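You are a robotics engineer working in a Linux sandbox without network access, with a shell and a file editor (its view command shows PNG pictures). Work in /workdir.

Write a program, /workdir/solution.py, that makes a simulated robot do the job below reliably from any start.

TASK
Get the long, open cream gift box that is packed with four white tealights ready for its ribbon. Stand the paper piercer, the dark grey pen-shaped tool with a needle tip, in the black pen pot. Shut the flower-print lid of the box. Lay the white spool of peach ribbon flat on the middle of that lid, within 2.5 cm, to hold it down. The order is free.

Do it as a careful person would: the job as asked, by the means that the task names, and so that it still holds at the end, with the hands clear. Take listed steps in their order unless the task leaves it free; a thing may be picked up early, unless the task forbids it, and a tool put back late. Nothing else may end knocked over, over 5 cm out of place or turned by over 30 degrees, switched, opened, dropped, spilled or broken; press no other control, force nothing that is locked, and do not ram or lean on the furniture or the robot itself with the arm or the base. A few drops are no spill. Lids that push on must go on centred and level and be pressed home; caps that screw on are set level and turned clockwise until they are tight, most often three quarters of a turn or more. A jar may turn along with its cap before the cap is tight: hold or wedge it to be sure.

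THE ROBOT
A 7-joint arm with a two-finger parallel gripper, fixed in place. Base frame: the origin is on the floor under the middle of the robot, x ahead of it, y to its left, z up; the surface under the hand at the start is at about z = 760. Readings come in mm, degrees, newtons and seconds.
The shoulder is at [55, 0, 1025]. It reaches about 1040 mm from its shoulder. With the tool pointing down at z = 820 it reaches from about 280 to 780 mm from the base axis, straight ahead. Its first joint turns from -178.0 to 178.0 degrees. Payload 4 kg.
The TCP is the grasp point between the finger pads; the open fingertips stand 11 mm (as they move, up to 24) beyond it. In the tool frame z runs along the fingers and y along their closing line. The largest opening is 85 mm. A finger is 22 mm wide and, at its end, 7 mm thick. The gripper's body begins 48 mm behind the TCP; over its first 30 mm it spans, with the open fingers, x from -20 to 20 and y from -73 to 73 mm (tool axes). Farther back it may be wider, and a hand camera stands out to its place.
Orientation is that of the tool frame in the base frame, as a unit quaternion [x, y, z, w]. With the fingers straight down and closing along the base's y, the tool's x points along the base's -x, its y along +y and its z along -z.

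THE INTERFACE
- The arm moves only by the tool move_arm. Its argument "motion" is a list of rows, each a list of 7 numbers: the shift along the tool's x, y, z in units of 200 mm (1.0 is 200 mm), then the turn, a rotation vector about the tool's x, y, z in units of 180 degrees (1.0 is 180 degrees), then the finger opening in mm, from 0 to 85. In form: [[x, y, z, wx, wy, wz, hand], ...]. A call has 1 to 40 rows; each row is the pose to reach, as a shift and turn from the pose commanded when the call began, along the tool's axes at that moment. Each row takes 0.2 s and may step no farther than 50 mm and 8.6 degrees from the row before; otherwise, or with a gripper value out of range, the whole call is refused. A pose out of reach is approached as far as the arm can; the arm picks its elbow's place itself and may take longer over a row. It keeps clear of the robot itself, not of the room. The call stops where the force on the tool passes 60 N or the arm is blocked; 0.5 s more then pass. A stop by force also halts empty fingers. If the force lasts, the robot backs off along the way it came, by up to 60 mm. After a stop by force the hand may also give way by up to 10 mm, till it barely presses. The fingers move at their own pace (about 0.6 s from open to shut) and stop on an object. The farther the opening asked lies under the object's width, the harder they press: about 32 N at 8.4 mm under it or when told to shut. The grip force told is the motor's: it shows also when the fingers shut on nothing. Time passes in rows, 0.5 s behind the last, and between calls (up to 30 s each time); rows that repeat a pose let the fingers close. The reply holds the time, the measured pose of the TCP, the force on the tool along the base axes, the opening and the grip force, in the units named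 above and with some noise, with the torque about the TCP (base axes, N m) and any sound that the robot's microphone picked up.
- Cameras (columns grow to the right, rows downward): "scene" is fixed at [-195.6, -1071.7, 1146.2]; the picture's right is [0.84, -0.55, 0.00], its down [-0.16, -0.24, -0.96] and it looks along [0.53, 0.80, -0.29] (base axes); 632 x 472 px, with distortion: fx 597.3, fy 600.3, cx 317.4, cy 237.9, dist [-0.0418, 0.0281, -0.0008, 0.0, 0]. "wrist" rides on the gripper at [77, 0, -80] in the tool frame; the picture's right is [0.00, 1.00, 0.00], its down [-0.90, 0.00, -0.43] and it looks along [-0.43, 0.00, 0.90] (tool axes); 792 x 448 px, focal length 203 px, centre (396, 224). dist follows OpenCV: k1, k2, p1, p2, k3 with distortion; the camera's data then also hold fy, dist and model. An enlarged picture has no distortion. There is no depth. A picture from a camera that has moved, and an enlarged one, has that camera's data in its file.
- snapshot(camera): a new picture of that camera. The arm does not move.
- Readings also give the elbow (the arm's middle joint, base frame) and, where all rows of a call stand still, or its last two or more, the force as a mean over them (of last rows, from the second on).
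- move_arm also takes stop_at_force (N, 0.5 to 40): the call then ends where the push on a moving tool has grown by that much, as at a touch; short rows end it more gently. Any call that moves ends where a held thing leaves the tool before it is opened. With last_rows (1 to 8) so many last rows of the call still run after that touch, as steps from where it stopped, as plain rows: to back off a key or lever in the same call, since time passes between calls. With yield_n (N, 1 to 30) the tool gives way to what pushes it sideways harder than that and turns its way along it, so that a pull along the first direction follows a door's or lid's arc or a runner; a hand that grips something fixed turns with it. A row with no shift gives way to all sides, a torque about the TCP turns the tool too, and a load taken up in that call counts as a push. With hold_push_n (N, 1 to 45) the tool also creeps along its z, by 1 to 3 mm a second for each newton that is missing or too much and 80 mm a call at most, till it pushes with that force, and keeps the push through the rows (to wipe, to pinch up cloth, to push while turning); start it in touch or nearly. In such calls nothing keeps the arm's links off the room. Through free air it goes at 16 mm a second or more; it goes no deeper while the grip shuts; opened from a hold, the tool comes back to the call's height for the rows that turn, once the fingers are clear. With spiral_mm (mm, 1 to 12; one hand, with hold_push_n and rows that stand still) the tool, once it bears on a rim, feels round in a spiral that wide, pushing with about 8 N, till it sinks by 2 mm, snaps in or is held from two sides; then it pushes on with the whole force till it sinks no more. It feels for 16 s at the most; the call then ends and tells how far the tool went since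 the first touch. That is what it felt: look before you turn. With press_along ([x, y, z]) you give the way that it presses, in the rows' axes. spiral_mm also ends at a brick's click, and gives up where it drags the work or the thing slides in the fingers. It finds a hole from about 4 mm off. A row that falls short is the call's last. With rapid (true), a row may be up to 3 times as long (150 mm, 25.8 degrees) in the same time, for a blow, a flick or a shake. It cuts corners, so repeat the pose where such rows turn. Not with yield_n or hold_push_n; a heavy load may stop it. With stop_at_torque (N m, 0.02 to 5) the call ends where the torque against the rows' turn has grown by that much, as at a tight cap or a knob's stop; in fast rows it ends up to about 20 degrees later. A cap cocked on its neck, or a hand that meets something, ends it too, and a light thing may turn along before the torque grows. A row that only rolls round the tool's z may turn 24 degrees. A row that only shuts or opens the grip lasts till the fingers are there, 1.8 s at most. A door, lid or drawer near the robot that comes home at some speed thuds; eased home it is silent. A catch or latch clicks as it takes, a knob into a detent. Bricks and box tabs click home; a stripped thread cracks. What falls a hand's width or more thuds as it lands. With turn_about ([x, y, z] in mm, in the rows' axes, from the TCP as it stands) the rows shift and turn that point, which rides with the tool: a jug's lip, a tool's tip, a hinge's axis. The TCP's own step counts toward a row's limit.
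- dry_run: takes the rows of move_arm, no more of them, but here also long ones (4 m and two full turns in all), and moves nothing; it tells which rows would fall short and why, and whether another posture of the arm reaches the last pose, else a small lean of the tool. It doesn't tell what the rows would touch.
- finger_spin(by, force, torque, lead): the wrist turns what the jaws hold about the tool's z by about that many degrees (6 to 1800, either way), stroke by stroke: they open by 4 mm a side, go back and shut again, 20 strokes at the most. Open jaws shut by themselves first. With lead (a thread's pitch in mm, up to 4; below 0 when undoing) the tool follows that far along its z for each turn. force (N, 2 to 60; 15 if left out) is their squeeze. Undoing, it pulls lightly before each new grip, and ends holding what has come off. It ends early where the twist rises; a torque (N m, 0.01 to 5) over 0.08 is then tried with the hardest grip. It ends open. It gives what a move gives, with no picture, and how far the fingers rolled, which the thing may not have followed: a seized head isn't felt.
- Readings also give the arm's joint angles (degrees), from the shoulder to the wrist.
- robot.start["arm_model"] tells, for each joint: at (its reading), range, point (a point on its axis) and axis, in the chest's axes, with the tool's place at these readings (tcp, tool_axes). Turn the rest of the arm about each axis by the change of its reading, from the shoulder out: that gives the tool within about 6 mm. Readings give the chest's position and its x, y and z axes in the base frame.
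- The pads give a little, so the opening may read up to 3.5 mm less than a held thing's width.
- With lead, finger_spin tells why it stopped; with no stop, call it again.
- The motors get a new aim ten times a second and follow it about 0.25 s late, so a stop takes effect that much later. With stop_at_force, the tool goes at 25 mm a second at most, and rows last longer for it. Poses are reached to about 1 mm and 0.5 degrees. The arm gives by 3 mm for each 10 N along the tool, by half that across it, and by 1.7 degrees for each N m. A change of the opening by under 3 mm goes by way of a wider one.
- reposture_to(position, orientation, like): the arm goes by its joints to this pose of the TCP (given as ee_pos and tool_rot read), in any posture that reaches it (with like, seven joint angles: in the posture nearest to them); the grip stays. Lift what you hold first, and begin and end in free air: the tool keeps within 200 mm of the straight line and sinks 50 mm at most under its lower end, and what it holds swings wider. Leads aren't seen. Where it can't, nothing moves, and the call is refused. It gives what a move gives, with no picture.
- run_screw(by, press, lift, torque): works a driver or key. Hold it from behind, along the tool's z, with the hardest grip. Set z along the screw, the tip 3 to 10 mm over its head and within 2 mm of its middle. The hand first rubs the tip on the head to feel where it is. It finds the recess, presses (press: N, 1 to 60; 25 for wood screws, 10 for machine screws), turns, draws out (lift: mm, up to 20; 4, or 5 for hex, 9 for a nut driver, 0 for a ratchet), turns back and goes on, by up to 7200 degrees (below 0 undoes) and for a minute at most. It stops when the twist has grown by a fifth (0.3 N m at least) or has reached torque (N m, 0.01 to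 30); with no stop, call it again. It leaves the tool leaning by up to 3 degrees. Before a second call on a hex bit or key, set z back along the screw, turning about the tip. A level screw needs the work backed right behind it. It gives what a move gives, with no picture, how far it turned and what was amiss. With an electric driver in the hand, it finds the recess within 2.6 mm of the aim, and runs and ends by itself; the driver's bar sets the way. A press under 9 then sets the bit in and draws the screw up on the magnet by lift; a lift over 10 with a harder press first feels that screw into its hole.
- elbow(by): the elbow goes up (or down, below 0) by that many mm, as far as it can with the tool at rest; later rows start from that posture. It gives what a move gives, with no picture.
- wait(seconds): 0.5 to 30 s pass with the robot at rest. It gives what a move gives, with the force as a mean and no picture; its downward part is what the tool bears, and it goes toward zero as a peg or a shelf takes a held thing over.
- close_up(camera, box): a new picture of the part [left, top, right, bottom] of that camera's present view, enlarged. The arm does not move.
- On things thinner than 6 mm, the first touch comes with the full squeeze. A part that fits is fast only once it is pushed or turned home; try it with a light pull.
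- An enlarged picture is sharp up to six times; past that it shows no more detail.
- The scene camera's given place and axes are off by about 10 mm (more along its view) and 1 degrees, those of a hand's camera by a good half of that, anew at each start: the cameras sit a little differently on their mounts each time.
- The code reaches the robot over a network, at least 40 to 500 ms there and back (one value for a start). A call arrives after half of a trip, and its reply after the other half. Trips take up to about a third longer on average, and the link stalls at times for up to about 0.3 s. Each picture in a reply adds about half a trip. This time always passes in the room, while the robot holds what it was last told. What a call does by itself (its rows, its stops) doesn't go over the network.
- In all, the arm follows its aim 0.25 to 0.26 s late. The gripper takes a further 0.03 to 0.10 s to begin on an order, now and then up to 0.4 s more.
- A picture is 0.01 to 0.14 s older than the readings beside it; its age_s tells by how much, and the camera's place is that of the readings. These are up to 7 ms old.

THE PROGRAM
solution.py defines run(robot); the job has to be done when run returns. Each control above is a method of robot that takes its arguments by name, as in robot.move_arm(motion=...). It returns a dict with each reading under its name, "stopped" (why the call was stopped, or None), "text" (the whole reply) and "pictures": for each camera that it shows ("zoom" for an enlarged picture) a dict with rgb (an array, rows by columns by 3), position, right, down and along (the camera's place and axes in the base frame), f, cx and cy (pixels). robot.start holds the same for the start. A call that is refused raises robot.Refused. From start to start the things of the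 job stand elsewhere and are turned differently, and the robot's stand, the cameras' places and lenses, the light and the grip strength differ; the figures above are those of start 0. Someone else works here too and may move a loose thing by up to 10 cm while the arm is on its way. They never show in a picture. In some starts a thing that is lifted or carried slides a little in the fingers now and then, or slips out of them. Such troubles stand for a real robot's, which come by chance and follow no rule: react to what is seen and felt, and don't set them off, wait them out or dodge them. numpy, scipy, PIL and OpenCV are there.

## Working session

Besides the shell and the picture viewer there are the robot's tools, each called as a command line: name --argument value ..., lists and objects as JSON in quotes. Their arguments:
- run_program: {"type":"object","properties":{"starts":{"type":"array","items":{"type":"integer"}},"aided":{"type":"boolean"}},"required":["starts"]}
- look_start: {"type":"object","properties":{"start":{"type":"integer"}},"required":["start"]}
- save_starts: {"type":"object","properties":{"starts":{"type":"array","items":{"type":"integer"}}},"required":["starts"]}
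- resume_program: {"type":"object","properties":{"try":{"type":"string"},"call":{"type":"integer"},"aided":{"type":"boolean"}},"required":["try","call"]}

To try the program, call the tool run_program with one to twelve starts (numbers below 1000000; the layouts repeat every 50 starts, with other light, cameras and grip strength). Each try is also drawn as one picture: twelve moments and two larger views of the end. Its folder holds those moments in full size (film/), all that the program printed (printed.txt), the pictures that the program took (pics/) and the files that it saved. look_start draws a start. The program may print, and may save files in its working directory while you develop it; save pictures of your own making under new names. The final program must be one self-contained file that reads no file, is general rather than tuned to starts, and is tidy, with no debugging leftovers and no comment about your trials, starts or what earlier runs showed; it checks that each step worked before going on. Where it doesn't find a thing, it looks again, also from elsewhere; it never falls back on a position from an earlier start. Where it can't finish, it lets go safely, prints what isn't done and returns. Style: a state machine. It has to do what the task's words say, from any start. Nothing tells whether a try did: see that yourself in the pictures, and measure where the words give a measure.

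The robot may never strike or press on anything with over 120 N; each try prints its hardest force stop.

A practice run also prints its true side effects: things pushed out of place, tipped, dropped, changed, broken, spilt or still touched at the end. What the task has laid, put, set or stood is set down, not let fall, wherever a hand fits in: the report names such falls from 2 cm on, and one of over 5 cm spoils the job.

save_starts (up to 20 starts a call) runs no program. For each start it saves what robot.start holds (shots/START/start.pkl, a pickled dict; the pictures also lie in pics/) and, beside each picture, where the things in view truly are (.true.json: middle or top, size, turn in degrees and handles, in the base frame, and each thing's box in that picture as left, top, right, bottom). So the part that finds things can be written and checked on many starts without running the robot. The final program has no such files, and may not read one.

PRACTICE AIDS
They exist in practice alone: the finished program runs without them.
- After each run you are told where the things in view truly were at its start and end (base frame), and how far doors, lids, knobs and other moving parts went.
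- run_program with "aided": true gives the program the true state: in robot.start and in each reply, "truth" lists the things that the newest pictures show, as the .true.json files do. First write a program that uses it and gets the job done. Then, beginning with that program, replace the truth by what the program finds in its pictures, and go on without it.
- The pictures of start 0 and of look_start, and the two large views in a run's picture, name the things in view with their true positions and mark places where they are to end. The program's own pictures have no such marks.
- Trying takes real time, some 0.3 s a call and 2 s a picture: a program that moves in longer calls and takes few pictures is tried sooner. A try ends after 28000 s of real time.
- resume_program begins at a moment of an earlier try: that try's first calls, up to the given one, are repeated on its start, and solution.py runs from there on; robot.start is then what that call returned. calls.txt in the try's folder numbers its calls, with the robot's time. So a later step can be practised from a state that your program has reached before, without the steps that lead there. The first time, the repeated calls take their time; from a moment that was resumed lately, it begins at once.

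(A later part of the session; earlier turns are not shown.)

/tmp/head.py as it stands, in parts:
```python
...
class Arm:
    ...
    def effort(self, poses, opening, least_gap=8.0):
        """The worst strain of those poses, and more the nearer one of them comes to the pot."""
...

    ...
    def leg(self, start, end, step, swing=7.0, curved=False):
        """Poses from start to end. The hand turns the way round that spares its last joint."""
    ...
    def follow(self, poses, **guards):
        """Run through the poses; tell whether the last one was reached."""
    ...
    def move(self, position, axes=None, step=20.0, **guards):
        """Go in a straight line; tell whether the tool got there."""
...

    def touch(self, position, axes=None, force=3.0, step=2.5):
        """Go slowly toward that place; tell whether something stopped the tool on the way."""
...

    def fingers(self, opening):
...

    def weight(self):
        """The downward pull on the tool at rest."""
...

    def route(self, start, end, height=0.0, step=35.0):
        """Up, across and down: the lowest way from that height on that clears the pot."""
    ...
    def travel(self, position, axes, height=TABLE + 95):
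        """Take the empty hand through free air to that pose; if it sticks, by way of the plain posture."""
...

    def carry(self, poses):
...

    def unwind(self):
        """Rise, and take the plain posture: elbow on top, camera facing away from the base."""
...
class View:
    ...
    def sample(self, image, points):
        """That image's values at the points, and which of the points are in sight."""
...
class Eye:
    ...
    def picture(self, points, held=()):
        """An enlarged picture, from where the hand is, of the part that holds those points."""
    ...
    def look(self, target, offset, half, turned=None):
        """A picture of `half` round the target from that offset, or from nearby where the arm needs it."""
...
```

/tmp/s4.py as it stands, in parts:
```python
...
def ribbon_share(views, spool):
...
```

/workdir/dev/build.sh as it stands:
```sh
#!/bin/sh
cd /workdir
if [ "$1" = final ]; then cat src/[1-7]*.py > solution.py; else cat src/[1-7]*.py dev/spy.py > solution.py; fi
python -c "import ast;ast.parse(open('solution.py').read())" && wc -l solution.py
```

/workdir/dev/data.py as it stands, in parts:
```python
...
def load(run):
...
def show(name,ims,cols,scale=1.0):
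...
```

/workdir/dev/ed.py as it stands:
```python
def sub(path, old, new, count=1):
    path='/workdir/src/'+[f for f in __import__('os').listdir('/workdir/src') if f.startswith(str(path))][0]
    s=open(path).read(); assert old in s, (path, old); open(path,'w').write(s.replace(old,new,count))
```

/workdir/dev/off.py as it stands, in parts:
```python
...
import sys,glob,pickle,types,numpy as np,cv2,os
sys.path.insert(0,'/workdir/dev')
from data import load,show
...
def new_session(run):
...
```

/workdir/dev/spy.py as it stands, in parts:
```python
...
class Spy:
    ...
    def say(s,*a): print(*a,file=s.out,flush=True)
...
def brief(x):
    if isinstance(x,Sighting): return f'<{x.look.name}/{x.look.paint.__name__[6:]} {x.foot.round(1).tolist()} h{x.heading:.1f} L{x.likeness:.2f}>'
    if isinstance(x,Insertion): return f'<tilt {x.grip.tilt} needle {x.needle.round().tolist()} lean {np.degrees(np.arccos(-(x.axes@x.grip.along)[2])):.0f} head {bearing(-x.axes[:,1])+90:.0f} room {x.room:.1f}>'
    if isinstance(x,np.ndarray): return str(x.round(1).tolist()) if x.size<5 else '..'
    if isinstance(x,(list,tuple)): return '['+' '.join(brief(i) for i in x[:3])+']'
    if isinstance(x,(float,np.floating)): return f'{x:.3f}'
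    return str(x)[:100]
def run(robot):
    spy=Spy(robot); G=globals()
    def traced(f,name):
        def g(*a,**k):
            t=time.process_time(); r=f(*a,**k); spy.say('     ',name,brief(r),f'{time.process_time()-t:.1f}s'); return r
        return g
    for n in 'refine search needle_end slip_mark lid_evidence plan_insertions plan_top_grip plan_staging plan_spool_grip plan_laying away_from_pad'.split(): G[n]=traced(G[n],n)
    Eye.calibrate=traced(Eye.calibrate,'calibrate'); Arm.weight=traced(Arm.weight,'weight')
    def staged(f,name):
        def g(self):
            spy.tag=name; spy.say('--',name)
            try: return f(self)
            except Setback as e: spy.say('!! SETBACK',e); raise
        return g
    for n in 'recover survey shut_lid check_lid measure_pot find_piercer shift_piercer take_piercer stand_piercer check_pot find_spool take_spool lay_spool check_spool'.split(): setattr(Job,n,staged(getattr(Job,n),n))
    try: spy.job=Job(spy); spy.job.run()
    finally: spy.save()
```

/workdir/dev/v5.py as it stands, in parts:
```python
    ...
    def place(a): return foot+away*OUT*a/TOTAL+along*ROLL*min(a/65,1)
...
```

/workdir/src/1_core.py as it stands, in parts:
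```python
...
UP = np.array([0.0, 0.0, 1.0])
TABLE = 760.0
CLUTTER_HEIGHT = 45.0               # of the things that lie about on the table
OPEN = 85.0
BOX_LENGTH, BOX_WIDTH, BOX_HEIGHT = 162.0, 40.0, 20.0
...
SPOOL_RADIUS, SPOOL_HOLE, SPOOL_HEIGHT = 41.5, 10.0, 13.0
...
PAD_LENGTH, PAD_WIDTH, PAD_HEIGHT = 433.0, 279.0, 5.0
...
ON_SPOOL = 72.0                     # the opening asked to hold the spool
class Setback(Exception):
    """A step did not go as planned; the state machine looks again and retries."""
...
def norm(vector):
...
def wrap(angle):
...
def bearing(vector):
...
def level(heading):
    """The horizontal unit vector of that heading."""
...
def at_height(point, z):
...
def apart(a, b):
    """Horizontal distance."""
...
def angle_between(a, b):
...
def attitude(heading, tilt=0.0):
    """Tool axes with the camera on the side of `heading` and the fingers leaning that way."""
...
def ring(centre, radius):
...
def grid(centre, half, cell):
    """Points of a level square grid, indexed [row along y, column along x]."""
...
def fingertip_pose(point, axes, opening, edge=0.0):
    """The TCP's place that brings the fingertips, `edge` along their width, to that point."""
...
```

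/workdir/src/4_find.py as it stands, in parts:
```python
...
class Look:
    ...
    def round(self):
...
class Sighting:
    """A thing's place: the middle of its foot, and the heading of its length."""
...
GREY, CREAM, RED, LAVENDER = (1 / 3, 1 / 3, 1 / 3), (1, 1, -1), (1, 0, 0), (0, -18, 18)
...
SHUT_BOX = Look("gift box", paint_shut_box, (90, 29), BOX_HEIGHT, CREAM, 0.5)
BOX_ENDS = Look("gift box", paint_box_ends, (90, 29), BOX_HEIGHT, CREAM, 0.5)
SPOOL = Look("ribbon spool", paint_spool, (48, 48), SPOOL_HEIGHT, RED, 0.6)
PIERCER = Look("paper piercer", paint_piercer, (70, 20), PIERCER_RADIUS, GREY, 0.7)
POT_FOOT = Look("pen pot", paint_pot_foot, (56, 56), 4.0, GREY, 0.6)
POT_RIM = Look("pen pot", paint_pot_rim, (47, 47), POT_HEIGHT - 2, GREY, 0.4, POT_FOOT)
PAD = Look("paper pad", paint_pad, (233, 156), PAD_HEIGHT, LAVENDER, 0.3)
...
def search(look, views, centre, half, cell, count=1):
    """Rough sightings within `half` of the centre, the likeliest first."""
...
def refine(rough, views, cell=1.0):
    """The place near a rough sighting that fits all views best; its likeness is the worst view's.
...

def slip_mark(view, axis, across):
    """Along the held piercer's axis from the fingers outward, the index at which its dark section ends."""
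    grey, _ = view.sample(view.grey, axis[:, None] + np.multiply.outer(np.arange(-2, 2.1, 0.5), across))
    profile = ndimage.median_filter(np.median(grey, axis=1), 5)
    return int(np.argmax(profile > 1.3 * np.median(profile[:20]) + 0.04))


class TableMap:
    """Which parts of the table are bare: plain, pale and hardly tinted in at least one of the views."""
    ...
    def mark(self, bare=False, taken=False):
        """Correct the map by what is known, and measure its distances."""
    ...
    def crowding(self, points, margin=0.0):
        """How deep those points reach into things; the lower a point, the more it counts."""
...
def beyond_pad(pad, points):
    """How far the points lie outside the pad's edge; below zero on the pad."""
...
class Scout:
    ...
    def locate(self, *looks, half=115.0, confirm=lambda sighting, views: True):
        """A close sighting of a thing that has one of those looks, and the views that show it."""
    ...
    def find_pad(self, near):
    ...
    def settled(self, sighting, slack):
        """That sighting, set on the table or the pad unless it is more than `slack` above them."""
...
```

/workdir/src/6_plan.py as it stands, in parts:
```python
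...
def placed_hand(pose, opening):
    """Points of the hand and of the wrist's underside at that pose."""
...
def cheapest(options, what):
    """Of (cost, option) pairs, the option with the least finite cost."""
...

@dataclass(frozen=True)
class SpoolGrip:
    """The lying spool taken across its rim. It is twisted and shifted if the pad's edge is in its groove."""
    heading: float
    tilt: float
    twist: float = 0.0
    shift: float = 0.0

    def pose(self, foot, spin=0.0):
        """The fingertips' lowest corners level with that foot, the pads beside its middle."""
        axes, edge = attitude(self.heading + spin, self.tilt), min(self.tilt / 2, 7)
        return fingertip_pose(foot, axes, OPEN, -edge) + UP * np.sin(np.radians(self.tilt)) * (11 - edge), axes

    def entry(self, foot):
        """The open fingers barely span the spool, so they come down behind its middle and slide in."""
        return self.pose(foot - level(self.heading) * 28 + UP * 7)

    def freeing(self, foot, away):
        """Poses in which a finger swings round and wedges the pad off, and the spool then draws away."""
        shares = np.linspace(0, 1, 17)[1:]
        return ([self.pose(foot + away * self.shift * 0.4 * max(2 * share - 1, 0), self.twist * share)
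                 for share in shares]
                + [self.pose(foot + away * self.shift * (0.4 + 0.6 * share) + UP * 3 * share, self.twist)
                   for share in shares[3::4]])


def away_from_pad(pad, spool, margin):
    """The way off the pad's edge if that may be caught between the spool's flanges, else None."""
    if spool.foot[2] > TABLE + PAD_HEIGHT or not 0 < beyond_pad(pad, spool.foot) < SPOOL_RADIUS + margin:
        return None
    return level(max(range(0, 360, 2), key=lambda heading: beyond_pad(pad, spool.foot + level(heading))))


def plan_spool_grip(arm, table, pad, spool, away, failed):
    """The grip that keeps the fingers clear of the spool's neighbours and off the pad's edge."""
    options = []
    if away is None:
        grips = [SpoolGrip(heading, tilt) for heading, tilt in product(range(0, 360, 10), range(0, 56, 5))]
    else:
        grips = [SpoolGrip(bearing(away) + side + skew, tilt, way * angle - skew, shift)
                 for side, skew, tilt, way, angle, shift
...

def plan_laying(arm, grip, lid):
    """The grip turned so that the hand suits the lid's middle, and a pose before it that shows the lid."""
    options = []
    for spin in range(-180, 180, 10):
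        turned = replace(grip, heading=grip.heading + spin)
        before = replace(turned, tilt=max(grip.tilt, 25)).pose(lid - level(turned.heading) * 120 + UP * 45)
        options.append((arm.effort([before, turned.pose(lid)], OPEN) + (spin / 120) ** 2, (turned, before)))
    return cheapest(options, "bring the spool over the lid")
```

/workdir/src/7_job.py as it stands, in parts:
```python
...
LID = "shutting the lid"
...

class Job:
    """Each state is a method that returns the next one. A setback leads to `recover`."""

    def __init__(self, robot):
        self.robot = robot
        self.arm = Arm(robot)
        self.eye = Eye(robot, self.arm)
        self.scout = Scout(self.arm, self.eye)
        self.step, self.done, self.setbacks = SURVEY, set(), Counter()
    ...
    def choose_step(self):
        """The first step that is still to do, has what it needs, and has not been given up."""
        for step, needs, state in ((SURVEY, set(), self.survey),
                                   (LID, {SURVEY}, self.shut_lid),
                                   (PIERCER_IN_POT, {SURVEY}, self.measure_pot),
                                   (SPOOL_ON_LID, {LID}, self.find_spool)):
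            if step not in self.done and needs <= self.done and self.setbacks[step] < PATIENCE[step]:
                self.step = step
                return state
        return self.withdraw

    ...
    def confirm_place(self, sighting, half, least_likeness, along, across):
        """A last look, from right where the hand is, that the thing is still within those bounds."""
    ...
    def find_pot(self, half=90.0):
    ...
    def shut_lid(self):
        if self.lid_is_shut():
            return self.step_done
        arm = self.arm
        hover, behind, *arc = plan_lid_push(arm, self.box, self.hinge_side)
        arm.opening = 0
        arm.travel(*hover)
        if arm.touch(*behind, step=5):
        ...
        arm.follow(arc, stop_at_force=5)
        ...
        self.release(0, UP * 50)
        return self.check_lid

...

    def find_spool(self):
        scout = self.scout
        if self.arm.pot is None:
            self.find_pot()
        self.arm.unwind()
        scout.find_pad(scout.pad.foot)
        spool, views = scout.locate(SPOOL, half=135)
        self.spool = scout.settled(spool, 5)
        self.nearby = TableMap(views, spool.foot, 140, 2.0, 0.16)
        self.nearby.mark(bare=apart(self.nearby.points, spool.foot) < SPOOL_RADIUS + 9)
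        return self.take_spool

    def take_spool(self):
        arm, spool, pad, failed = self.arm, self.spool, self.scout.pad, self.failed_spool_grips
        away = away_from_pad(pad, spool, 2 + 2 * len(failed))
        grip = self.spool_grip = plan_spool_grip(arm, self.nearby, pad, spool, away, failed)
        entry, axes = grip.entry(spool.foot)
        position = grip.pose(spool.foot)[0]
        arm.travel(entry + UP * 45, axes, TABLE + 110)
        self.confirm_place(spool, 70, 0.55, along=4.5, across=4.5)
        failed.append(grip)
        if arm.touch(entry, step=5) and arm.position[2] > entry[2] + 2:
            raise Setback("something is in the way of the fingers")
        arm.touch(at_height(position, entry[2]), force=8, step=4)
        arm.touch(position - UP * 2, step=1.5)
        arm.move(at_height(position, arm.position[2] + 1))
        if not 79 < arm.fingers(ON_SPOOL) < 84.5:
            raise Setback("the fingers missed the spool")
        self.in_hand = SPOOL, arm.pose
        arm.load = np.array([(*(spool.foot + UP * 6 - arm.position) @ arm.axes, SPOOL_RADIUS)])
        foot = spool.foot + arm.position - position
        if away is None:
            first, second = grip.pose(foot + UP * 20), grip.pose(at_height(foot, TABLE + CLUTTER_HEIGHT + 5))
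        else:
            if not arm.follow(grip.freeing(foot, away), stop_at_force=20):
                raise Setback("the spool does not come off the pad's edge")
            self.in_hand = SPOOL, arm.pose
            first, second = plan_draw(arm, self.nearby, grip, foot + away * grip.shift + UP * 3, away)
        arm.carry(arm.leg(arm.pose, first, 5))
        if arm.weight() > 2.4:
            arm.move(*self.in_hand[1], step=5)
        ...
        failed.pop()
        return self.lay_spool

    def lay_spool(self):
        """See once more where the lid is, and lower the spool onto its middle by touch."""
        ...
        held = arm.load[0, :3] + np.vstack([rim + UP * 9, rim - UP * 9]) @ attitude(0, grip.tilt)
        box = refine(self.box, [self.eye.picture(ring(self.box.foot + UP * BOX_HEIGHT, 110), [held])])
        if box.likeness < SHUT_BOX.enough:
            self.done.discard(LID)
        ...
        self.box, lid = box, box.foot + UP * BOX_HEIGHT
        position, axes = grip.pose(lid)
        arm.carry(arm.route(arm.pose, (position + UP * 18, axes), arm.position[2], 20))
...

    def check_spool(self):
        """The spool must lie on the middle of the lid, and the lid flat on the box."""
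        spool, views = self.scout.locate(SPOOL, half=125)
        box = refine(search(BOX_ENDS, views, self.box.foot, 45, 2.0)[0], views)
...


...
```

```bash
cd /workdir; cat > /tmp/e1.py <<'E'
import sys; sys.path.insert(0,'/workdir/dev')
from ed import sub
s=open('/workdir/src/6_plan.py').read()
i=s.index('@dataclass(frozen=True)\nclass SpoolGrip'); j=s.index('def plan_laying')
s=s[:i]+'''@dataclass(frozen=True)
class SpoolGrip:
    """The lying spool taken across its rim."""
    heading: float
    tilt: float

    def pose(self, foot, spin=0.0):
        """The fingertips' lowest corners level with that foot, the pads beside its middle."""
        axes, edge = attitude(self.heading + spin, self.tilt), min(self.tilt / 2, 7)
        return fingertip_pose(foot, axes, OPEN, -edge) + UP * np.sin(np.radians(self.tilt)) * (11 - edge), axes

    def entry(self, foot):
        """The open fingers barely span the spool, so they come down behind its middle and slide in."""
        return self.pose(foot - level(self.heading) * 28 + UP * 7)


@dataclass
class Winding:
    """A clockwise turn that frees the spool from the pad's edge.

    It winds the ribbon in while a finger swings round and wedges the pad off. Rolling along
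    the edge at first, and drawing away from it later, keeps the pad from being shoved far.
    """
    sweep: float
    roll: np.ndarray
    draw: np.ndarray

    def shift(self, angle):
        return self.roll * min(angle / 60, 1) + self.draw * np.clip((angle - 45) / 45, 0, 1)

    def poses(self, grip, foot, step):
        return [grip.pose(foot + self.shift(angle), -angle) for angle in [*np.arange(step, self.sweep, step), self.sweep]]


def away_from_pad(pad, spool, margin):
    """The way off the pad's edge if that may be caught between the spool's flanges, else None."""
    if spool.foot[2] > TABLE + PAD_HEIGHT or not 0 < beyond_pad(pad, spool.foot) < SPOOL_RADIUS + margin:
        return None
    return level(max(range(0, 360, 2), key=lambda heading: beyond_pad(pad, spool.foot + level(heading))))


def spool_grip_cost(arm, table, pad, spool, grip, failed):
    """How awkward a grip is, and how near it brings the fingers to the spool's neighbours and the pad's edge."""
    poses = [grip.entry(spool.foot), grip.pose(spool.foot)]
    cost = arm.effort([*poses, grip.entry(spool.foot + UP * 45)], OPEN) + (grip.tilt / 25) ** 2
    if cost == np.inf:
        return cost
    fingertips = spool.foot + np.outer([-46, 46], level(grip.heading + 90))
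    on_pad = spool.foot[2] < TABLE + 3 and beyond_pad(pad, fingertips).min() < 15
    return (cost + max(table.crowding(placed_hand(pose, OPEN), -3) for pose in poses) / 2 + 10 * on_pad
            + 4 * sum(abs(wrap(grip.heading - other.heading)) < 25 for other in failed))


def plan_spool_grip(arm, table, pad, spool, failed):
    grips = [SpoolGrip(heading, tilt) for heading, tilt in product(range(0, 360, 10), range(0, 56, 5))]
    return cheapest([(spool_grip_cost(arm, table, pad, spool, grip, failed), grip) for grip in grips], "reach the spool")


def plan_winding(arm, table, pad, spool, away, failed):
    """A grip, skewed from the way off the pad, and a turn that brings a finger as far round to the edge as it can."""
    options = []
    for side, skew, tilt in product((0, 180), (18, 0, -18, 50, 90), range(0, 56, 5)):
        grip = SpoolGrip(bearing(away) + side + skew, tilt)
        grip_cost = spool_grip_cost(arm, table, pad, spool, grip, failed)
        for end, roll, draw in product((120, 100, 80, 70, 62, 56, 50, 40), (25, 12, 0), (8, 0)):
            winding = Winding(skew + end, np.cross(away, UP) * roll, away * draw)
            cost = grip_cost + (130 - winding.sweep) / 30 + max(70 - end, 0) / 3 + (25 - roll) / 20 + (8 - draw) / 30
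            if cost < np.inf:
                cost += arm.effort(winding.poses(grip, spool.foot, 90), OPEN)
            if cost < np.inf:
                cost += (max(table.crowding(placed_hand(pose, OPEN), -3) for pose in winding.poses(grip, spool.foot, 20))
                         + table.crowding(ring(spool.foot + winding.shift(90), SPOOL_RADIUS), -3)) / 3
            options.append((cost, (grip, winding)))
    return cheapest(options, "free the spool from the pad")


'''+s[j:]
open('/workdir/src/6_plan.py','w').write(s)

s=open('/workdir/src/7_job.py').read()
i=s.index('    def find_spool'); j=s.index('    def lay_spool')
s=s[:i]+'''    def find_spool(self):
        scout = self.scout
        if self.arm.pot is None:
            self.find_pot()
        self.arm.unwind()
        scout.find_pad(scout.pad.foot)
        spool, views = scout.locate(SPOOL, half=135, confirm=is_spool)
        self.spool = scout.settled(spool, 5)
        self.nearby = TableMap(views, spool.foot, 140, 2.0, 0.16)
        self.nearby.mark(bare=apart(self.nearby.points, spool.foot) < SPOOL_RADIUS + 9)
        return self.take_spool

    def grasp_spool(self, grip):
        """Close the fingers on it; tell where its foot is, seen from the hand's true place."""
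        arm, spool = self.arm, self.spool
        entry, axes = grip.entry(spool.foot)
        position = grip.pose(spool.foot)[0]
        arm.travel(entry + UP * 45, axes, TABLE + 110)
        self.confirm_place(spool, 70, 0.65 * spool.likeness, along=4.5, across=4.5)
        self.spool_grip = grip
        self.failed_spool_grips.append(grip)
        if arm.touch(entry, step=5) and arm.position[2] > entry[2] + 2:
            raise Setback("something is in the way of the fingers")
        arm.touch(at_height(position, entry[2]), force=8, step=4)
        arm.touch(position - UP * 2, step=1.5)
        arm.move(at_height(position, arm.position[2] + 1))
        if not 79 < arm.fingers(ON_SPOOL) < 84.5:
            raise Setback("the fingers missed the spool")
        self.in_hand = SPOOL, arm.pose
        arm.load = np.array([(*(spool.foot + UP * 6 - arm.position) @ arm.axes, SPOOL_RADIUS)])
        return spool.foot + arm.position - position

    def take_spool(self):
        """Take it, free it if it lies against the pad, and feel that it comes up alone."""
        arm, pad, failed = self.arm, self.scout.pad, self.failed_spool_grips
        away = away_from_pad(pad, self.spool, 2 + 2 * len(failed))
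        if away is None:
            self.grasp_spool(plan_spool_grip(arm, self.nearby, pad, self.spool, failed))
        else:
            grip, winding = plan_winding(arm, self.nearby, pad, self.spool, away, failed)
            freed = arm.follow(winding.poses(grip, self.grasp_spool(grip), 3), stop_at_force=20)
            self.in_hand = SPOOL, arm.pose
            if not freed:
                raise Setback("the spool does not come off the pad's edge")
        arm.carry(arm.leg(arm.pose, (arm.position + UP * 22, arm.axes), 5))
        if arm.weight() > 2.4:
            arm.move(*self.in_hand[1], step=5)
            raise Setback("the pad comes up with the spool")
        arm.carry(arm.leg(arm.pose, (arm.position + UP * (CLUTTER_HEIGHT - 18), arm.axes), 10))
        failed.pop()
        return self.lay_spool

'''+s[j:]
open('/workdir/src/7_job.py','w').write(s)
sub(7,'''        box = refine(self.box, [self.eye.picture(ring(self.box.foot + UP * BOX_HEIGHT, 110), [held])])
''','''        view = self.eye.picture(ring(self.box.foot + UP * BOX_HEIGHT, 130), [held])
        box = max((refine(replace(self.box, foot=foot), [view]) for foot in grid(self.box.foot, 32, 16).reshape(-1, 3)),
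                  key=lambda sighting: sighting.likeness)
''')
sub(7,'''self.scout.locate(SPOOL, half=125)''','''self.scout.locate(SPOOL, half=125, confirm=is_spool)''')
sub(7,'''class Job:''','''def is_spool(sighting, views):
    return sighting.likeness > 0.6 or ribbon_share(views, sighting) > 0.12


class Job:''')
sub(4,'SPOOL_HEIGHT, RED, 0.6)','SPOOL_HEIGHT, RED, 0.35)')
sub(4,'GREY, 0.4, POT_FOOT','GREY, 0.27, POT_FOOT')
sub(4,'''def slip_mark(''','''def ribbon_share(views, spool):
    """How much of the spool's top is covered by loose ribbon, which spoils its look."""
    points = grid(spool.foot + UP * SPOOL_HEIGHT, SPOOL_RADIUS, 1.5)
    on_top = apart(points, spool.foot) < SPOOL_RADIUS
    colours = [cv2.cvtColor(view.sample(view.colour, points)[0], cv2.COLOR_RGB2HSV)[on_top] for view in views]
    hue, saturation, value = np.vstack(colours).T
    return np.mean((abs(hue - 25) < 10) & (saturation > 0.2) & (value > 0.5))


def slip_mark(''')
E
python /tmp/e1.py; sed -i "s/plan_spool_grip plan_laying/plan_spool_grip plan_winding plan_laying/" dev/spy.py; sed -i "s/    return str(x)\[:100\]/    return str(x).replace('array','').replace('np.float64','')[:130]/" dev/spy.py; sh dev/build.sh
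cat > /tmp/t4.py <<'E'
import sys,time; sys.path.insert(0,'/workdir/dev')
from off import *
for run in ('022_start9','022_start13','021_start5','022_start7'):
    d,arm,eye,views=new_session(run)
    F=[e['n'] for e in d['log'] if e['tag']=='find_spool']
    ov=views(F[0]); vs=views(*F[1:4])
    pv=views('measure_pot')[:3]; c={'9':(463,-578),'3':(214,-444),'5':(128,-496),'7':(55,-529)}[run[-1]]; arm.pot=np.array([*c,760.])
    s0={'9':(892,-187),'3':(515,-438),'5':(551,-630),'7':(450,-441)}[run[-1]]
    spool=refine(Sighting(SPOOL,np.array([*s0,760.]),0),vs); spool.foot[2]=760
    pad=refine(search(PAD,ov,at_height(spool.foot*.5+np.array({'9':(719,-297,0)}.get(run[-1],(330,-640,0)))*.5,760),250,5.0)[0],ov,2.0)
    near=TableMap(vs,spool.foot,140,2.0,0.16); near.mark(bare=apart(near.points,spool.foot)<SPOOL_RADIUS+9)
    away=away_from_pad(pad,spool,2); t=time.process_time()
    g,w=plan_winding(arm,near,pad,spool,away,[])
    print(run,'edge %.1f'%beyond_pad(pad,spool.foot),'skew',round(g.heading-bearing(away)),g.tilt,w.sweep,norm(w.roll),norm(w.draw),'%.1fs'%(time.process_time()-t))
    # the look before laying
    L=views('lay_spool')
    if L:
        b=views('check_lid')[:3]; box=refine(search(SHUT_BOX,b,at_height(np.mean([v.place for v in b],axis=0),765),120,2.0)[0],b)
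        for off in ([0,0,0],[30,20,0],[-25,30,0],[0,-40,0]):
            r=sorted((refine(replace(box,foot=f),L[:1]) for f in grid(box.foot+off,32,16).reshape(-1,3)),key=lambda s:-s.likeness)
            print('   ',(r[0].foot-box.foot).round(1),round(r[0].likeness,2),sum(apart(s.foot,r[0].foot)<3 for s in r),[round(s.likeness,2) for s in r if apart(s.foot,r[0].foot)>6][:2])
E
OMP_NUM_THREADS=1 timeout 550 python /tmp/t4.py
```

```text
1614 solution.py
022_start9 edge 33.4 skew 18 40 74 25.0 0.0 0.2s
    [46.3 38.1  0. ] 0.66 2 [np.float32(0.46), np.float32(0.43)]
    [46.4 38.1  0. ] 0.66 7 [np.float32(0.55), np.float32(0.55)]
    [-49.   36.1   0. ] 0.43 4 [np.float32(0.42), np.float32(0.42)]
    [-49.   36.2   0. ] 0.43 1 [np.float32(0.42), np.float32(0.39)]
022_start13 edge 37.2 skew 198 0 138 0.0 8.0 1.4s
021_start5 edge 32.9 skew 18 30 80 25.0 8.0 0.4s
    [18.5 29.1  0. ] 0.64 3 [np.float32(0.63), np.float32(0.63)]
    [18.5 29.1  0. ] 0.64 4 [np.float32(0.63), np.float32(0.63)]
    [18.5 29.1  0. ] 0.64 2 [np.float32(0.62), np.float32(0.62)]
    [ 0.4 -0.7  0. ] 0.62 2 [np.float32(0.61), np.float32(0.61)]
022_start7 edge 37.6 skew -18 0 102 25.0 8.0 1.8s
    [  5.2 -16.7   0. ] 0.7 8 [np.float32(0.68), np.float32(0.67)]
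    [  5.2 -16.7   0. ] 0.7 3 [np.float32(0.64), np.float32(0.64)]
    [  5.3 -16.7   0. ] 0.7 2 [np.float32(0.64), np.float32(0.41)]
    [  5.2 -16.7   0. ] 0.7 8 [np.float32(0.68), np.float32(0.68)]
```

```bash
cd /workdir; cat > /tmp/t5.py <<'E'
import sys,time; sys.path.insert(0,'/workdir/dev')
from off import *
ims=[]
for run in sorted(os.path.basename(p) for p in glob.glob('/workdir/runs/02[12]_start*')):
    d,arm,eye,views=new_session(run)
    L=views('lay_spool')
    if L:
        im=L[0].e['pic']['rgb'].copy(); cv2.putText(im,run,(5,25),0,0.9,(255,0,0),2); ims.append(im)
show('a',ims,3,0.55)
E
python /tmp/t5.py
```

```text
(no output)
```

View /workdir/view/a.png

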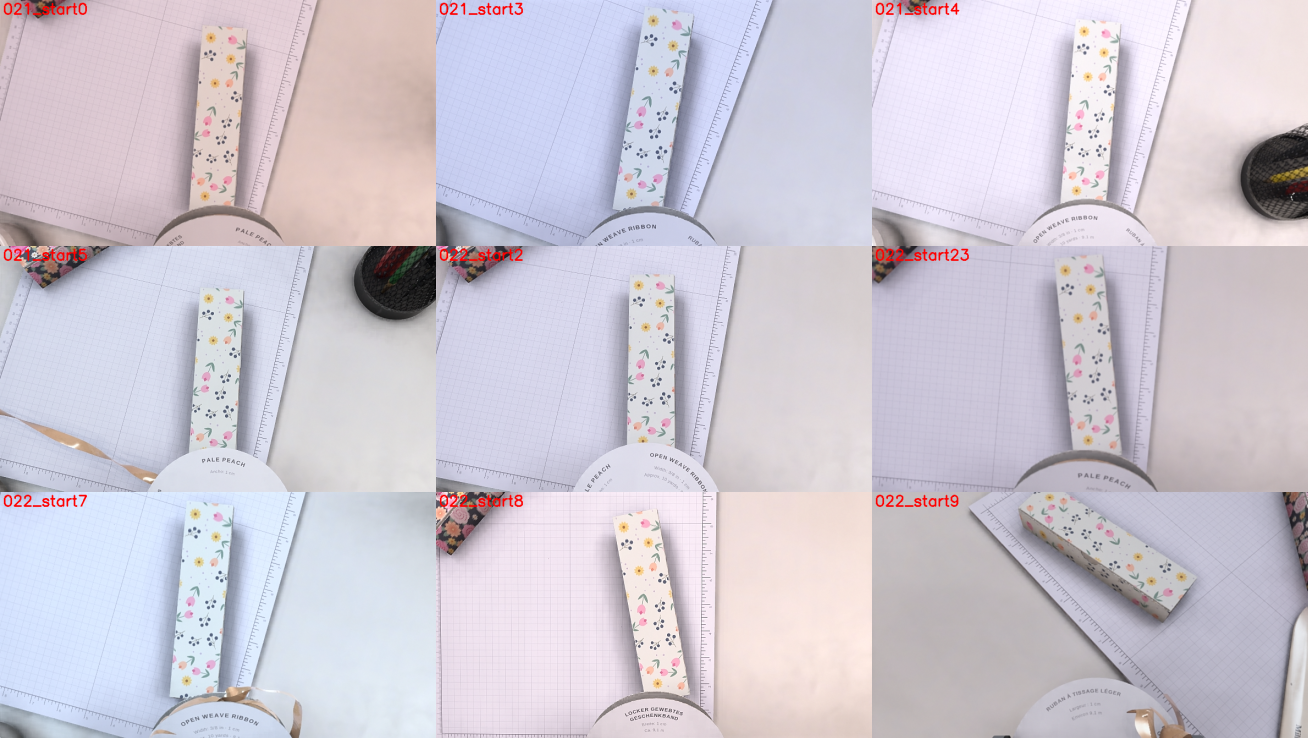

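```bash
cd /workdir; cat > /tmp/e2.py <<'E'
import sys; sys.path.insert(0,'/workdir/dev')
from ed import sub
s=open('/workdir/src/6_plan.py').read()
j=s.index('def plan_laying')
s=s[:j]+'''def plan_lid_view(arm, grip, box):
    """A pose beside the box from which the camera sees both its ends past the held spool."""
    options = []
    for heading in range(0, 360, 10):
        pose = SpoolGrip(heading, max(grip.tilt, 25)).pose(box.foot + UP * (BOX_HEIGHT + 45) - level(heading) * 120)
        options.append((arm.effort([pose], OPEN) + 3 * (level(heading) @ level(box.heading)) ** 4, pose))
    return cheapest(options, "see the lid")


def plan_laying(arm, grip, box):
    """The grip turned so that it suits the arm over the lid, with the fingers beside the box if they can be."""
    options = []
    for heading in range(0, 360, 10):
        turned = replace(grip, heading=heading)
        pose = turned.pose(box.foot + UP * BOX_HEIGHT)
        options.append((arm.effort([pose], OPEN) + (angle_between(arm.axes, pose[1]) / 120) ** 2
                        - (level(heading) @ level(box.heading)) ** 2, turned))
    return cheapest(options, "bring the spool over the lid")
'''
open('/workdir/src/6_plan.py','w').write(s)
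s=open('/workdir/src/7_job.py').read()
i=s.index('    def lay_spool'); j=s.index('        position, axes = grip.pose(lid)')
s=s[:i]+'''    def bring_spool(self):
        """Carry it beside the box, and see once more where that stands."""
        arm, box = self.arm, self.box
        arm.carry(arm.route(arm.pose, plan_lid_view(arm, self.spool_grip, box), step=25))
        rim = ring(np.zeros(3), SPOOL_RADIUS + 4)
        held = arm.load[0, :3] + np.vstack([rim + UP * 9, rim - UP * 9]) @ attitude(0, self.spool_grip.tilt)
        view = self.eye.picture(ring(box.foot + UP * BOX_HEIGHT, 135), [held])
        seen = max((refine(replace(box, foot=foot), [view]) for foot in grid(box.foot, 32, 16).reshape(-1, 3)),
                   key=lambda sighting: sighting.likeness - apart(sighting.foot, box.foot) / 700)
        if seen.likeness < SHUT_BOX.enough:
            self.done.discard(LID)
            raise Setback("the shut box is no longer where it was")
        self.box = seen
        return self.lay_spool

    def lay_spool(self):
        """Lower it onto the middle of the lid by touch."""
        arm, box = self.arm, self.box
        grip, lid = plan_laying(arm, self.spool_grip, box), box.foot + UP * BOX_HEIGHT
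'''+s[j:]
open('/workdir/src/7_job.py','w').write(s)
sub(7,'''        failed.pop()
        return self.lay_spool''','''        failed.pop()
        return self.bring_spool''')
E
python /tmp/e2.py; sed -i "s/take_spool lay_spool/take_spool bring_spool lay_spool/" dev/spy.py
python - <<'E'
s=open('/workdir/dev/spy.py').read()
s=s.replace("t=time.process_time(); r=f(*a,**k); spy.say(","t=time.process_time(); r=f(*a,**k)\n            if spy.tag=='bring_spool' and name=='refine': return r\n            spy.say(")
s=s.replace("spy.tag=name; spy.say('--',name)","spy.tag=name; spy.say('--',name,brief(self.box) if name=='lay_spool' else '')")
open('/workdir/dev/spy.py','w').write(s)
s=open('/tmp/t4.py').read()
s=s[:s.index("    # the look")]+'''    for side,skew in product((0,180),(18,0,-18)):
        c=[(spool_grip_cost(arm,near,pad,spool,SpoolGrip(bearing(away)+side+skew,t),[]),t) for t in range(0,56,5)]
        print('   ',side,skew,np.round(min(c),2),end='')
    print()
    for roll in (0,25):
        w2=Winding(138,np.cross(away,UP)*roll,away*8); g2=SpoolGrip(bearing(away)+198,0)
        print('   ',[round(float(near.crowding(placed_hand(p,OPEN),-3)),1) for p in w2.poses(g2,spool.foot,20)],near.crowding(ring(spool.foot + w2.shift(90), SPOOL_RADIUS), -3))
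'''
open('/tmp/t4.py','w').write(s)
E
sh dev/build.sh; OMP_NUM_THREADS=1 timeout 550 python /tmp/t4.py
```

```text
1631 solution.py
022_start9 edge 33.4 skew 18 40 74 25.0 0.0 0.2s
    0 18 [ 2.82 30.  ]    0 0 [ 3.18 30.  ]    0 -18 [ 1.97 25.  ]    180 18 [inf  0.]    180 0 [inf  0.]    180 -18 [inf  0.]
    [0.0, 1.5, 7.0, 10.4, 13.0, 11.6, 11.1] 0.0
    [0.0, 1.0, 1.6, 7.0, 15.4, 19.1, 19.8] 5.246211251235321
022_start13 edge 37.2 skew 198 0 138 0.0 8.0 1.4s
    0 18 [ 6.58 15.  ]    0 0 [4.21 5.  ]    0 -18 [2.5 0. ]    180 18 [1.93 0.  ]    180 0 [ 3.85 10.  ]    180 -18 [ 6.55 15.  ]
    [4.2, 4.2, 2.7, 0.0, 0.0, 0.0, 0.6] 0.0
    [11.1, 13.1, 16.0, 9.6, 2.7, 0.0, 0.0] 11.422205101855956
021_start5 edge 32.9 skew 18 30 80 25.0 8.0 0.4s
    0 18 [ 2.51 20.  ]    0 0 [ 3.61 15.  ]    0 -18 [ 2.09 20.  ]    180 18 [inf  0.]    180 0 [inf  0.]    180 -18 [inf  0.]
    [0.0, 3.3, 3.0, 0.0, 0.5, 1.0, 0.7] 0.0
    [0.0, 4.2, 4.2, 4.2, 0.0, 0.2, 0.0] 0.0
022_start7 edge 37.6 skew -18 0 102 25.0 8.0 1.7s
    0 18 [ 3.82 15.  ]    0 0 [ 3.09 10.  ]    0 -18 [1.97 0.  ]    180 18 [1.13 0.  ]    180 0 [1.33 0.  ]    180 -18 [1.57 0.  ]
    [1.5, 2.7, 2.7, 0.0, 0.0, 0.0, 0.7] 0.0
    [1.0, 1.0, 4.2, 4.2, 3.0, 0.0, 0.0] 0.0
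```

```bash
cd /workdir; sed -i 's|(130 - winding.sweep) / 30|(140 - winding.sweep) / 20|' src/6_plan.py; sh dev/build.sh
```

```text
1631 solution.py
```

run_program --starts '[5,7,9,13]'

```text
start 5: the program ran to its end; ended at 389 s after 170 calls; force stops 0; side effects: grid pad was pushed out of place; picture: runs/029_start5/film.png
truly, at the start (base frame, mm): paper piercer middle [362.0, -594.0, 772.0], turned -108.0 degrees; pen pot top [128.0, -496.0, 764.0], turned 135.0 degrees; flowered gift box lid middle [356.0, -507.0, 807.0], turned to 112.9 degrees (shut 0.0, open 135.0); peach ribbon spool middle [551.0, -630.0, 766.0], turned 139.0 degrees; pencil middle [159.0, -487.0, 849.0], turned -163.0 degrees; pen middle [135.0, -468.0, 835.0], turned -105.0 degrees; pen middle [109.0, -475.0, 835.0], turned -43.0 degrees; tealight middle [366.0, -445.0, 774.0], turned -135.0 degrees; marker pen middle [138.0, -509.0, 831.0], turned -119.0 degrees; tealight middle [345.0, -477.0, 774.0], turned -67.0 degrees; pencil middle [97.0, -504.0, 849.0], turned 16.0 degrees; flowered gift box middle [333.0, -492.0, 775.0], turned -123.0 degrees; pen middle [120.0, -523.0, 835.0], turned 71.0 degrees; tealight middle [324.0, -509.0, 774.0], turned 0.0 degrees; pen pot middle [128.0, -496.0, 809.0], turned 135.0 degrees; tealight middle [303.0, -540.0, 774.0], turned 67.0 degrees
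truly, at the end (base frame, mm): paper piercer middle [88.0, -483.0, 829.0], turned 165.0 degrees; pen pot top [112.0, -489.0, 764.0], turned 136.0 degrees; flowered gift box lid middle [288.0, -438.0, 784.0], turned to -0.0 degrees (shut 0.0, open 135.0); peach ribbon spool middle [291.0, -437.0, 792.0], turned -2.0 degrees; pencil middle [142.0, -479.0, 849.0], turned -156.0 degrees; pen middle [118.0, -461.0, 834.0], turned -103.0 degrees; ribbon middle [323.0, -410.0, 792.0], its own corners [[276.0, -468.0, 796.0], [276.0, -468.0, 787.0], [270.0, -431.0, 798.0], [267.0, -432.0, 807.0]], 44% lying open; pen middle [93.0, -469.0, 835.0], turned -43.0 degrees; marker pen middle [123.0, -502.0, 831.0], turned -118.0 degrees; pencil middle [81.0, -498.0, 849.0], turned 16.0 degrees; pen middle [104.0, -516.0, 835.0], turned 70.0 degrees; flowered gift box middle [290.0, -438.0, 774.0], turned -110.0 degrees; pen pot middle [112.0, -489.0, 809.0], turned 136.0 degrees; grid pad middle [314.0, -552.0, 762.0], turned -120.0 degrees; bone folder middle [225.0, -625.0, 768.0], turned -179.0 degrees; finished gift middle [358.0, -627.0, 782.0], turned -161.0 degrees
truly, parts that move: flowered gift box lid turns from 0 (shut) to 135 (open) degrees: 112.9 at the start, -0 to 112.9 on the way, -0 at the end; green gift box lid turns from 0 (shut) to 135 (open) degrees: -0 at the start, -0 to -0 on the way, -0 at the end
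While laying the spool on the lid: the shut box is no longer where it was.
The box is ready for its ribbon.

start 7: the program ran to its end; ended at 382 s after 165 calls; force stops 0; side effects: none; picture: runs/029_start7/film.png
truly, at the start (base frame, mm): paper piercer middle [365.0, -670.0, 771.0], turned -109.0 degrees; pen pot top [55.0, -529.0, 764.0], turned 38.0 degrees; flowered gift box lid middle [361.0, -583.0, 807.0], turned to 110.0 degrees (shut 0.0, open 135.0); peach ribbon spool middle [450.0, -441.0, 767.0], turned 143.0 degrees; pencil middle [51.0, -497.0, 849.0], turned -81.0 degrees; pen middle [78.0, -512.0, 835.0], turned -140.0 degrees; pen middle [82.0, -539.0, 835.0], turned 158.0 degrees; pencil middle [60.0, -560.0, 849.0], turned 100.0 degrees; pen middle [29.0, -518.0, 835.0], turned -26.0 degrees; marker pen middle [41.0, -537.0, 831.0], turned 144.0 degrees; pen pot middle [55.0, -529.0, 809.0], turned 38.0 degrees; tealight middle [371.0, -521.0, 774.0], turned -135.0 degrees; tealight middle [350.0, -552.0, 774.0], turned -68.0 degrees; flowered gift box middle [339.0, -568.0, 775.0], turned -124.0 degrees; tealight middle [328.0, -583.0, 774.0], turned -1.0 degrees; tealight middle [307.0, -615.0, 774.0], turned 66.0 degrees
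truly, at the end (base frame, mm): paper piercer middle [80.0, -526.0, 829.0], turned 19.0 degrees; pen pot top [55.0, -529.0, 764.0], turned 38.0 degrees; flowered gift box lid middle [316.0, -567.0, 784.0], turned to -0.0 degrees (shut 0.0, open 135.0); peach ribbon spool middle [318.0, -567.0, 792.0], turned 16.0 degrees; pencil middle [51.0, -497.0, 849.0], turned -81.0 degrees; pen middle [78.0, -512.0, 835.0], turned -140.0 degrees; pen middle [82.0, -539.0, 835.0], turned 158.0 degrees; pencil middle [60.0, -560.0, 849.0], turned 100.0 degrees; pen middle [29.0, -518.0, 835.0], turned -26.0 degrees; marker pen middle [41.0, -537.0, 831.0], turned 145.0 degrees; ribbon middle [319.0, -569.0, 791.0], its own corners [[313.0, -601.0, 796.0], [313.0, -601.0, 787.0], [353.0, -578.0, 788.0], [354.0, -581.0, 797.0]], 17% lying open; pen pot middle [55.0, -529.0, 809.0], turned 38.0 degrees; flowered gift box middle [318.0, -569.0, 774.0], turned -121.0 degrees; grid pad middle [319.0, -685.0, 762.0], turned -132.0 degrees; bone folder middle [216.0, -738.0, 768.0], turned 170.0 degrees
truly, parts that move: flowered gift box lid turns from 0 (shut) to 135 (open) degrees: 110 at the start, -0 to 110 on the way, -0 at the end
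While laying the spool on the lid: the arm did not get to its aim.
The box is ready for its ribbon.

start 9: the program ran to its end; ended at 441 s after 214 calls; force stops 0; side effects: grid pad was pushed out of place; peach spool doesn't lie flat; picture: runs/029_start9/film.png
truly, at the start (base frame, mm): paper piercer middle [730.0, -265.0, 771.0], turned -63.0 degrees; pen pot top [463.0, -578.0, 764.0], turned -168.0 degrees; flowered gift box lid middle [665.0, -207.0, 806.0], turned to 110.7 degrees (shut 0.0, open 135.0); peach ribbon spool middle [892.0, -187.0, 766.0], turned 2.0 degrees; tealight middle [636.0, -193.0, 773.0], turned -23.0 degrees; tealight middle [643.0, -230.0, 773.0], turned 44.0 degrees; flowered gift box middle [639.0, -212.0, 775.0], turned -79.0 degrees; tealight middle [629.0, -156.0, 773.0], turned -90.0 degrees; tealight middle [650.0, -268.0, 773.0], turned 111.0 degrees; grid pad middle [719.0, -297.0, 763.0], turned -90.0 degrees; pencil middle [472.0, -548.0, 849.0], turned -106.0 degrees; bone folder middle [678.0, -406.0, 768.0], turned -148.0 degrees; pen middle [443.0, -557.0, 835.0], turned -48.0 degrees; marker pen middle [480.0, -577.0, 831.0], turned -62.0 degrees; pen middle [435.0, -583.0, 835.0], turned 14.0 degrees; finished gift middle [795.0, -341.0, 782.0], turned -131.0 degrees
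truly, at the end (base frame, mm): paper piercer middle [467.0, -585.0, 819.0], turned 10.0 degrees; pen pot top [463.0, -578.0, 764.0], turned -168.0 degrees; flowered gift box lid middle [482.0, -288.0, 784.0], turned to -0.0 degrees (shut 0.0, open 135.0); peach ribbon spool middle [488.0, -285.0, 796.0], turned 14.0 degrees; ribbon middle [484.0, -320.0, 788.0], its own corners [[481.0, -319.0, 797.0], [483.0, -318.0, 787.0], [517.0, -386.0, 765.0], [521.0, -377.0, 765.0]], 42% lying open; flowered gift box middle [484.0, -287.0, 774.0], turned -62.0 degrees; grid pad middle [586.0, -346.0, 762.0], turned -73.0 degrees; pencil middle [471.0, -547.0, 849.0], turned -101.0 degrees; pen middle [443.0, -557.0, 834.0], turned -48.0 degrees; marker pen middle [481.0, -562.0, 831.0], turned -95.0 degrees; bone folder middle [579.0, -461.0, 768.0], turned -131.0 degrees; finished gift middle [671.0, -365.0, 782.0], turned -114.0 degrees; pen middle [435.0, -583.0, 835.0], turned 22.0 degrees; pencil middle [453.0, -608.0, 849.0], turned 73.0 degrees; pen middle [481.0, -600.0, 835.0], turned 128.0 degrees; pen pot middle [463.0, -578.0, 809.0], turned -168.0 degrees
truly, parts that move: flowered gift box lid turns from 0 (shut) to 135 (open) degrees: 110.7 at the start, -0 to 110.7 on the way, -0 at the end; green gift box lid turns from 0 (shut) to 135 (open) degrees: -0 at the start, -0 to -0 on the way, -0 at the end
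While laying the spool on the lid: the shut box is no longer where it was.
While laying the spool on the lid: the spool is not on the middle of the lid.
The box is ready for its ribbon.

start 13: the program ran to its end; ended at 619 s after 247 calls; force stops 1, the hardest at 177949 N; side effects: pressed on desk with the arm or base; picture: runs/029_start13/film.png
truly, at the start (base frame, mm): paper piercer middle [365.0, -600.0, 772.0], turned -109.0 degrees; pen pot top [214.0, -444.0, 764.0], turned -13.0 degrees; flowered gift box lid middle [360.0, -512.0, 808.0], turned to 110.0 degrees (shut 0.0, open 135.0); peach ribbon spool middle [515.0, -438.0, 767.0], turned 54.0 degrees; pencil middle [235.0, -420.0, 849.0], turned -132.0 degrees; pen middle [206.0, -417.0, 835.0], turned -77.0 degrees; pen middle [241.0, -451.0, 835.0], turned 169.0 degrees; pencil middle [192.0, -468.0, 849.0], turned 49.0 degrees; pen middle [223.0, -471.0, 835.0], turned 107.0 degrees; marker pen middle [198.0, -438.0, 831.0], turned 94.0 degrees; pen pot middle [214.0, -444.0, 809.0], turned -13.0 degrees; tealight middle [371.0, -450.0, 776.0], turned -135.0 degrees; tealight middle [349.0, -481.0, 775.0], turned -68.0 degrees; flowered gift box middle [339.0, -497.0, 776.0], turned -124.0 degrees; tealight middle [328.0, -513.0, 775.0], turned -1.0 degrees; tealight middle [307.0, -544.0, 775.0], turned 66.0 degrees
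truly, at the end (base frame, mm): paper piercer middle [235.0, -438.0, 828.0], turned 23.0 degrees; pen pot top [214.0, -444.0, 764.0], turned -13.0 degrees; flowered gift box lid middle [315.0, -493.0, 784.0], turned to -0.0 degrees (shut 0.0, open 135.0); peach ribbon spool middle [522.0, -428.0, 766.0], turned -62.0 degrees; ribbon middle [462.0, -427.0, 772.0], its own corners [[488.0, -430.0, 771.0], [488.0, -430.0, 762.0], [447.0, -467.0, 772.0], [443.0, -465.0, 781.0]], 48% lying open; bead pot lid middle [572.0, -507.0, 784.0], turned -110.0 degrees; chipboard tag middle [640.0, -371.0, 761.0], turned -123.0 degrees; chipboard tag middle [601.0, -304.0, 761.0], turned -141.0 degrees; bead pot middle [575.0, -508.0, 773.0], turned -110.0 degrees; chipboard tag middle [541.0, -258.0, 761.0], turned -127.0 degrees; chipboard tag middle [757.0, -290.0, 761.0], turned -139.0 degrees; flowered gift box middle [317.0, -494.0, 774.0], turned -121.0 degrees; pencil middle [235.0, -420.0, 849.0], turned -132.0 degrees; pen middle [241.0, -451.0, 835.0], turned 169.0 degrees; pen middle [223.0, -471.0, 834.0], turned 107.0 degrees; pen middle [206.0, -417.0, 835.0], turned -77.0 degrees
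truly, parts that move: flowered gift box lid turns from 0 (shut) to 135 (open) degrees: 110 at the start, -0 to 110 on the way, -0 at the end; press crank turns from 0 (shut) to 360 (open) degrees: -0 at the start, -0 to -0 on the way, -0 at the end; punch lever turns from 0 (shut) to 20 (open) degrees: -0 at the start, -0 to -0 on the way, -0 at the end
While laying the spool on the lid: the arm did not get to its aim.
While laying the spool on the lid: the arm did not get to its aim.
While laying the spool on the lid: the arm did not get to its aim.
While laying the spool on the lid: the arm did not get to its aim.
While laying the spool on the lid: the arm did not get to its aim.
While laying the spool on the lid: the arm did not get to its aim.
While laying the spool on the lid: the arm did not get to its aim.
While laying the spool on the lid: the arm did not get to its aim.
While laying the spool on the lid: the arm did not get to its aim.
While laying the spool on the lid: the arm did not get to its aim.
Not done: laying the spool on the lid.
```

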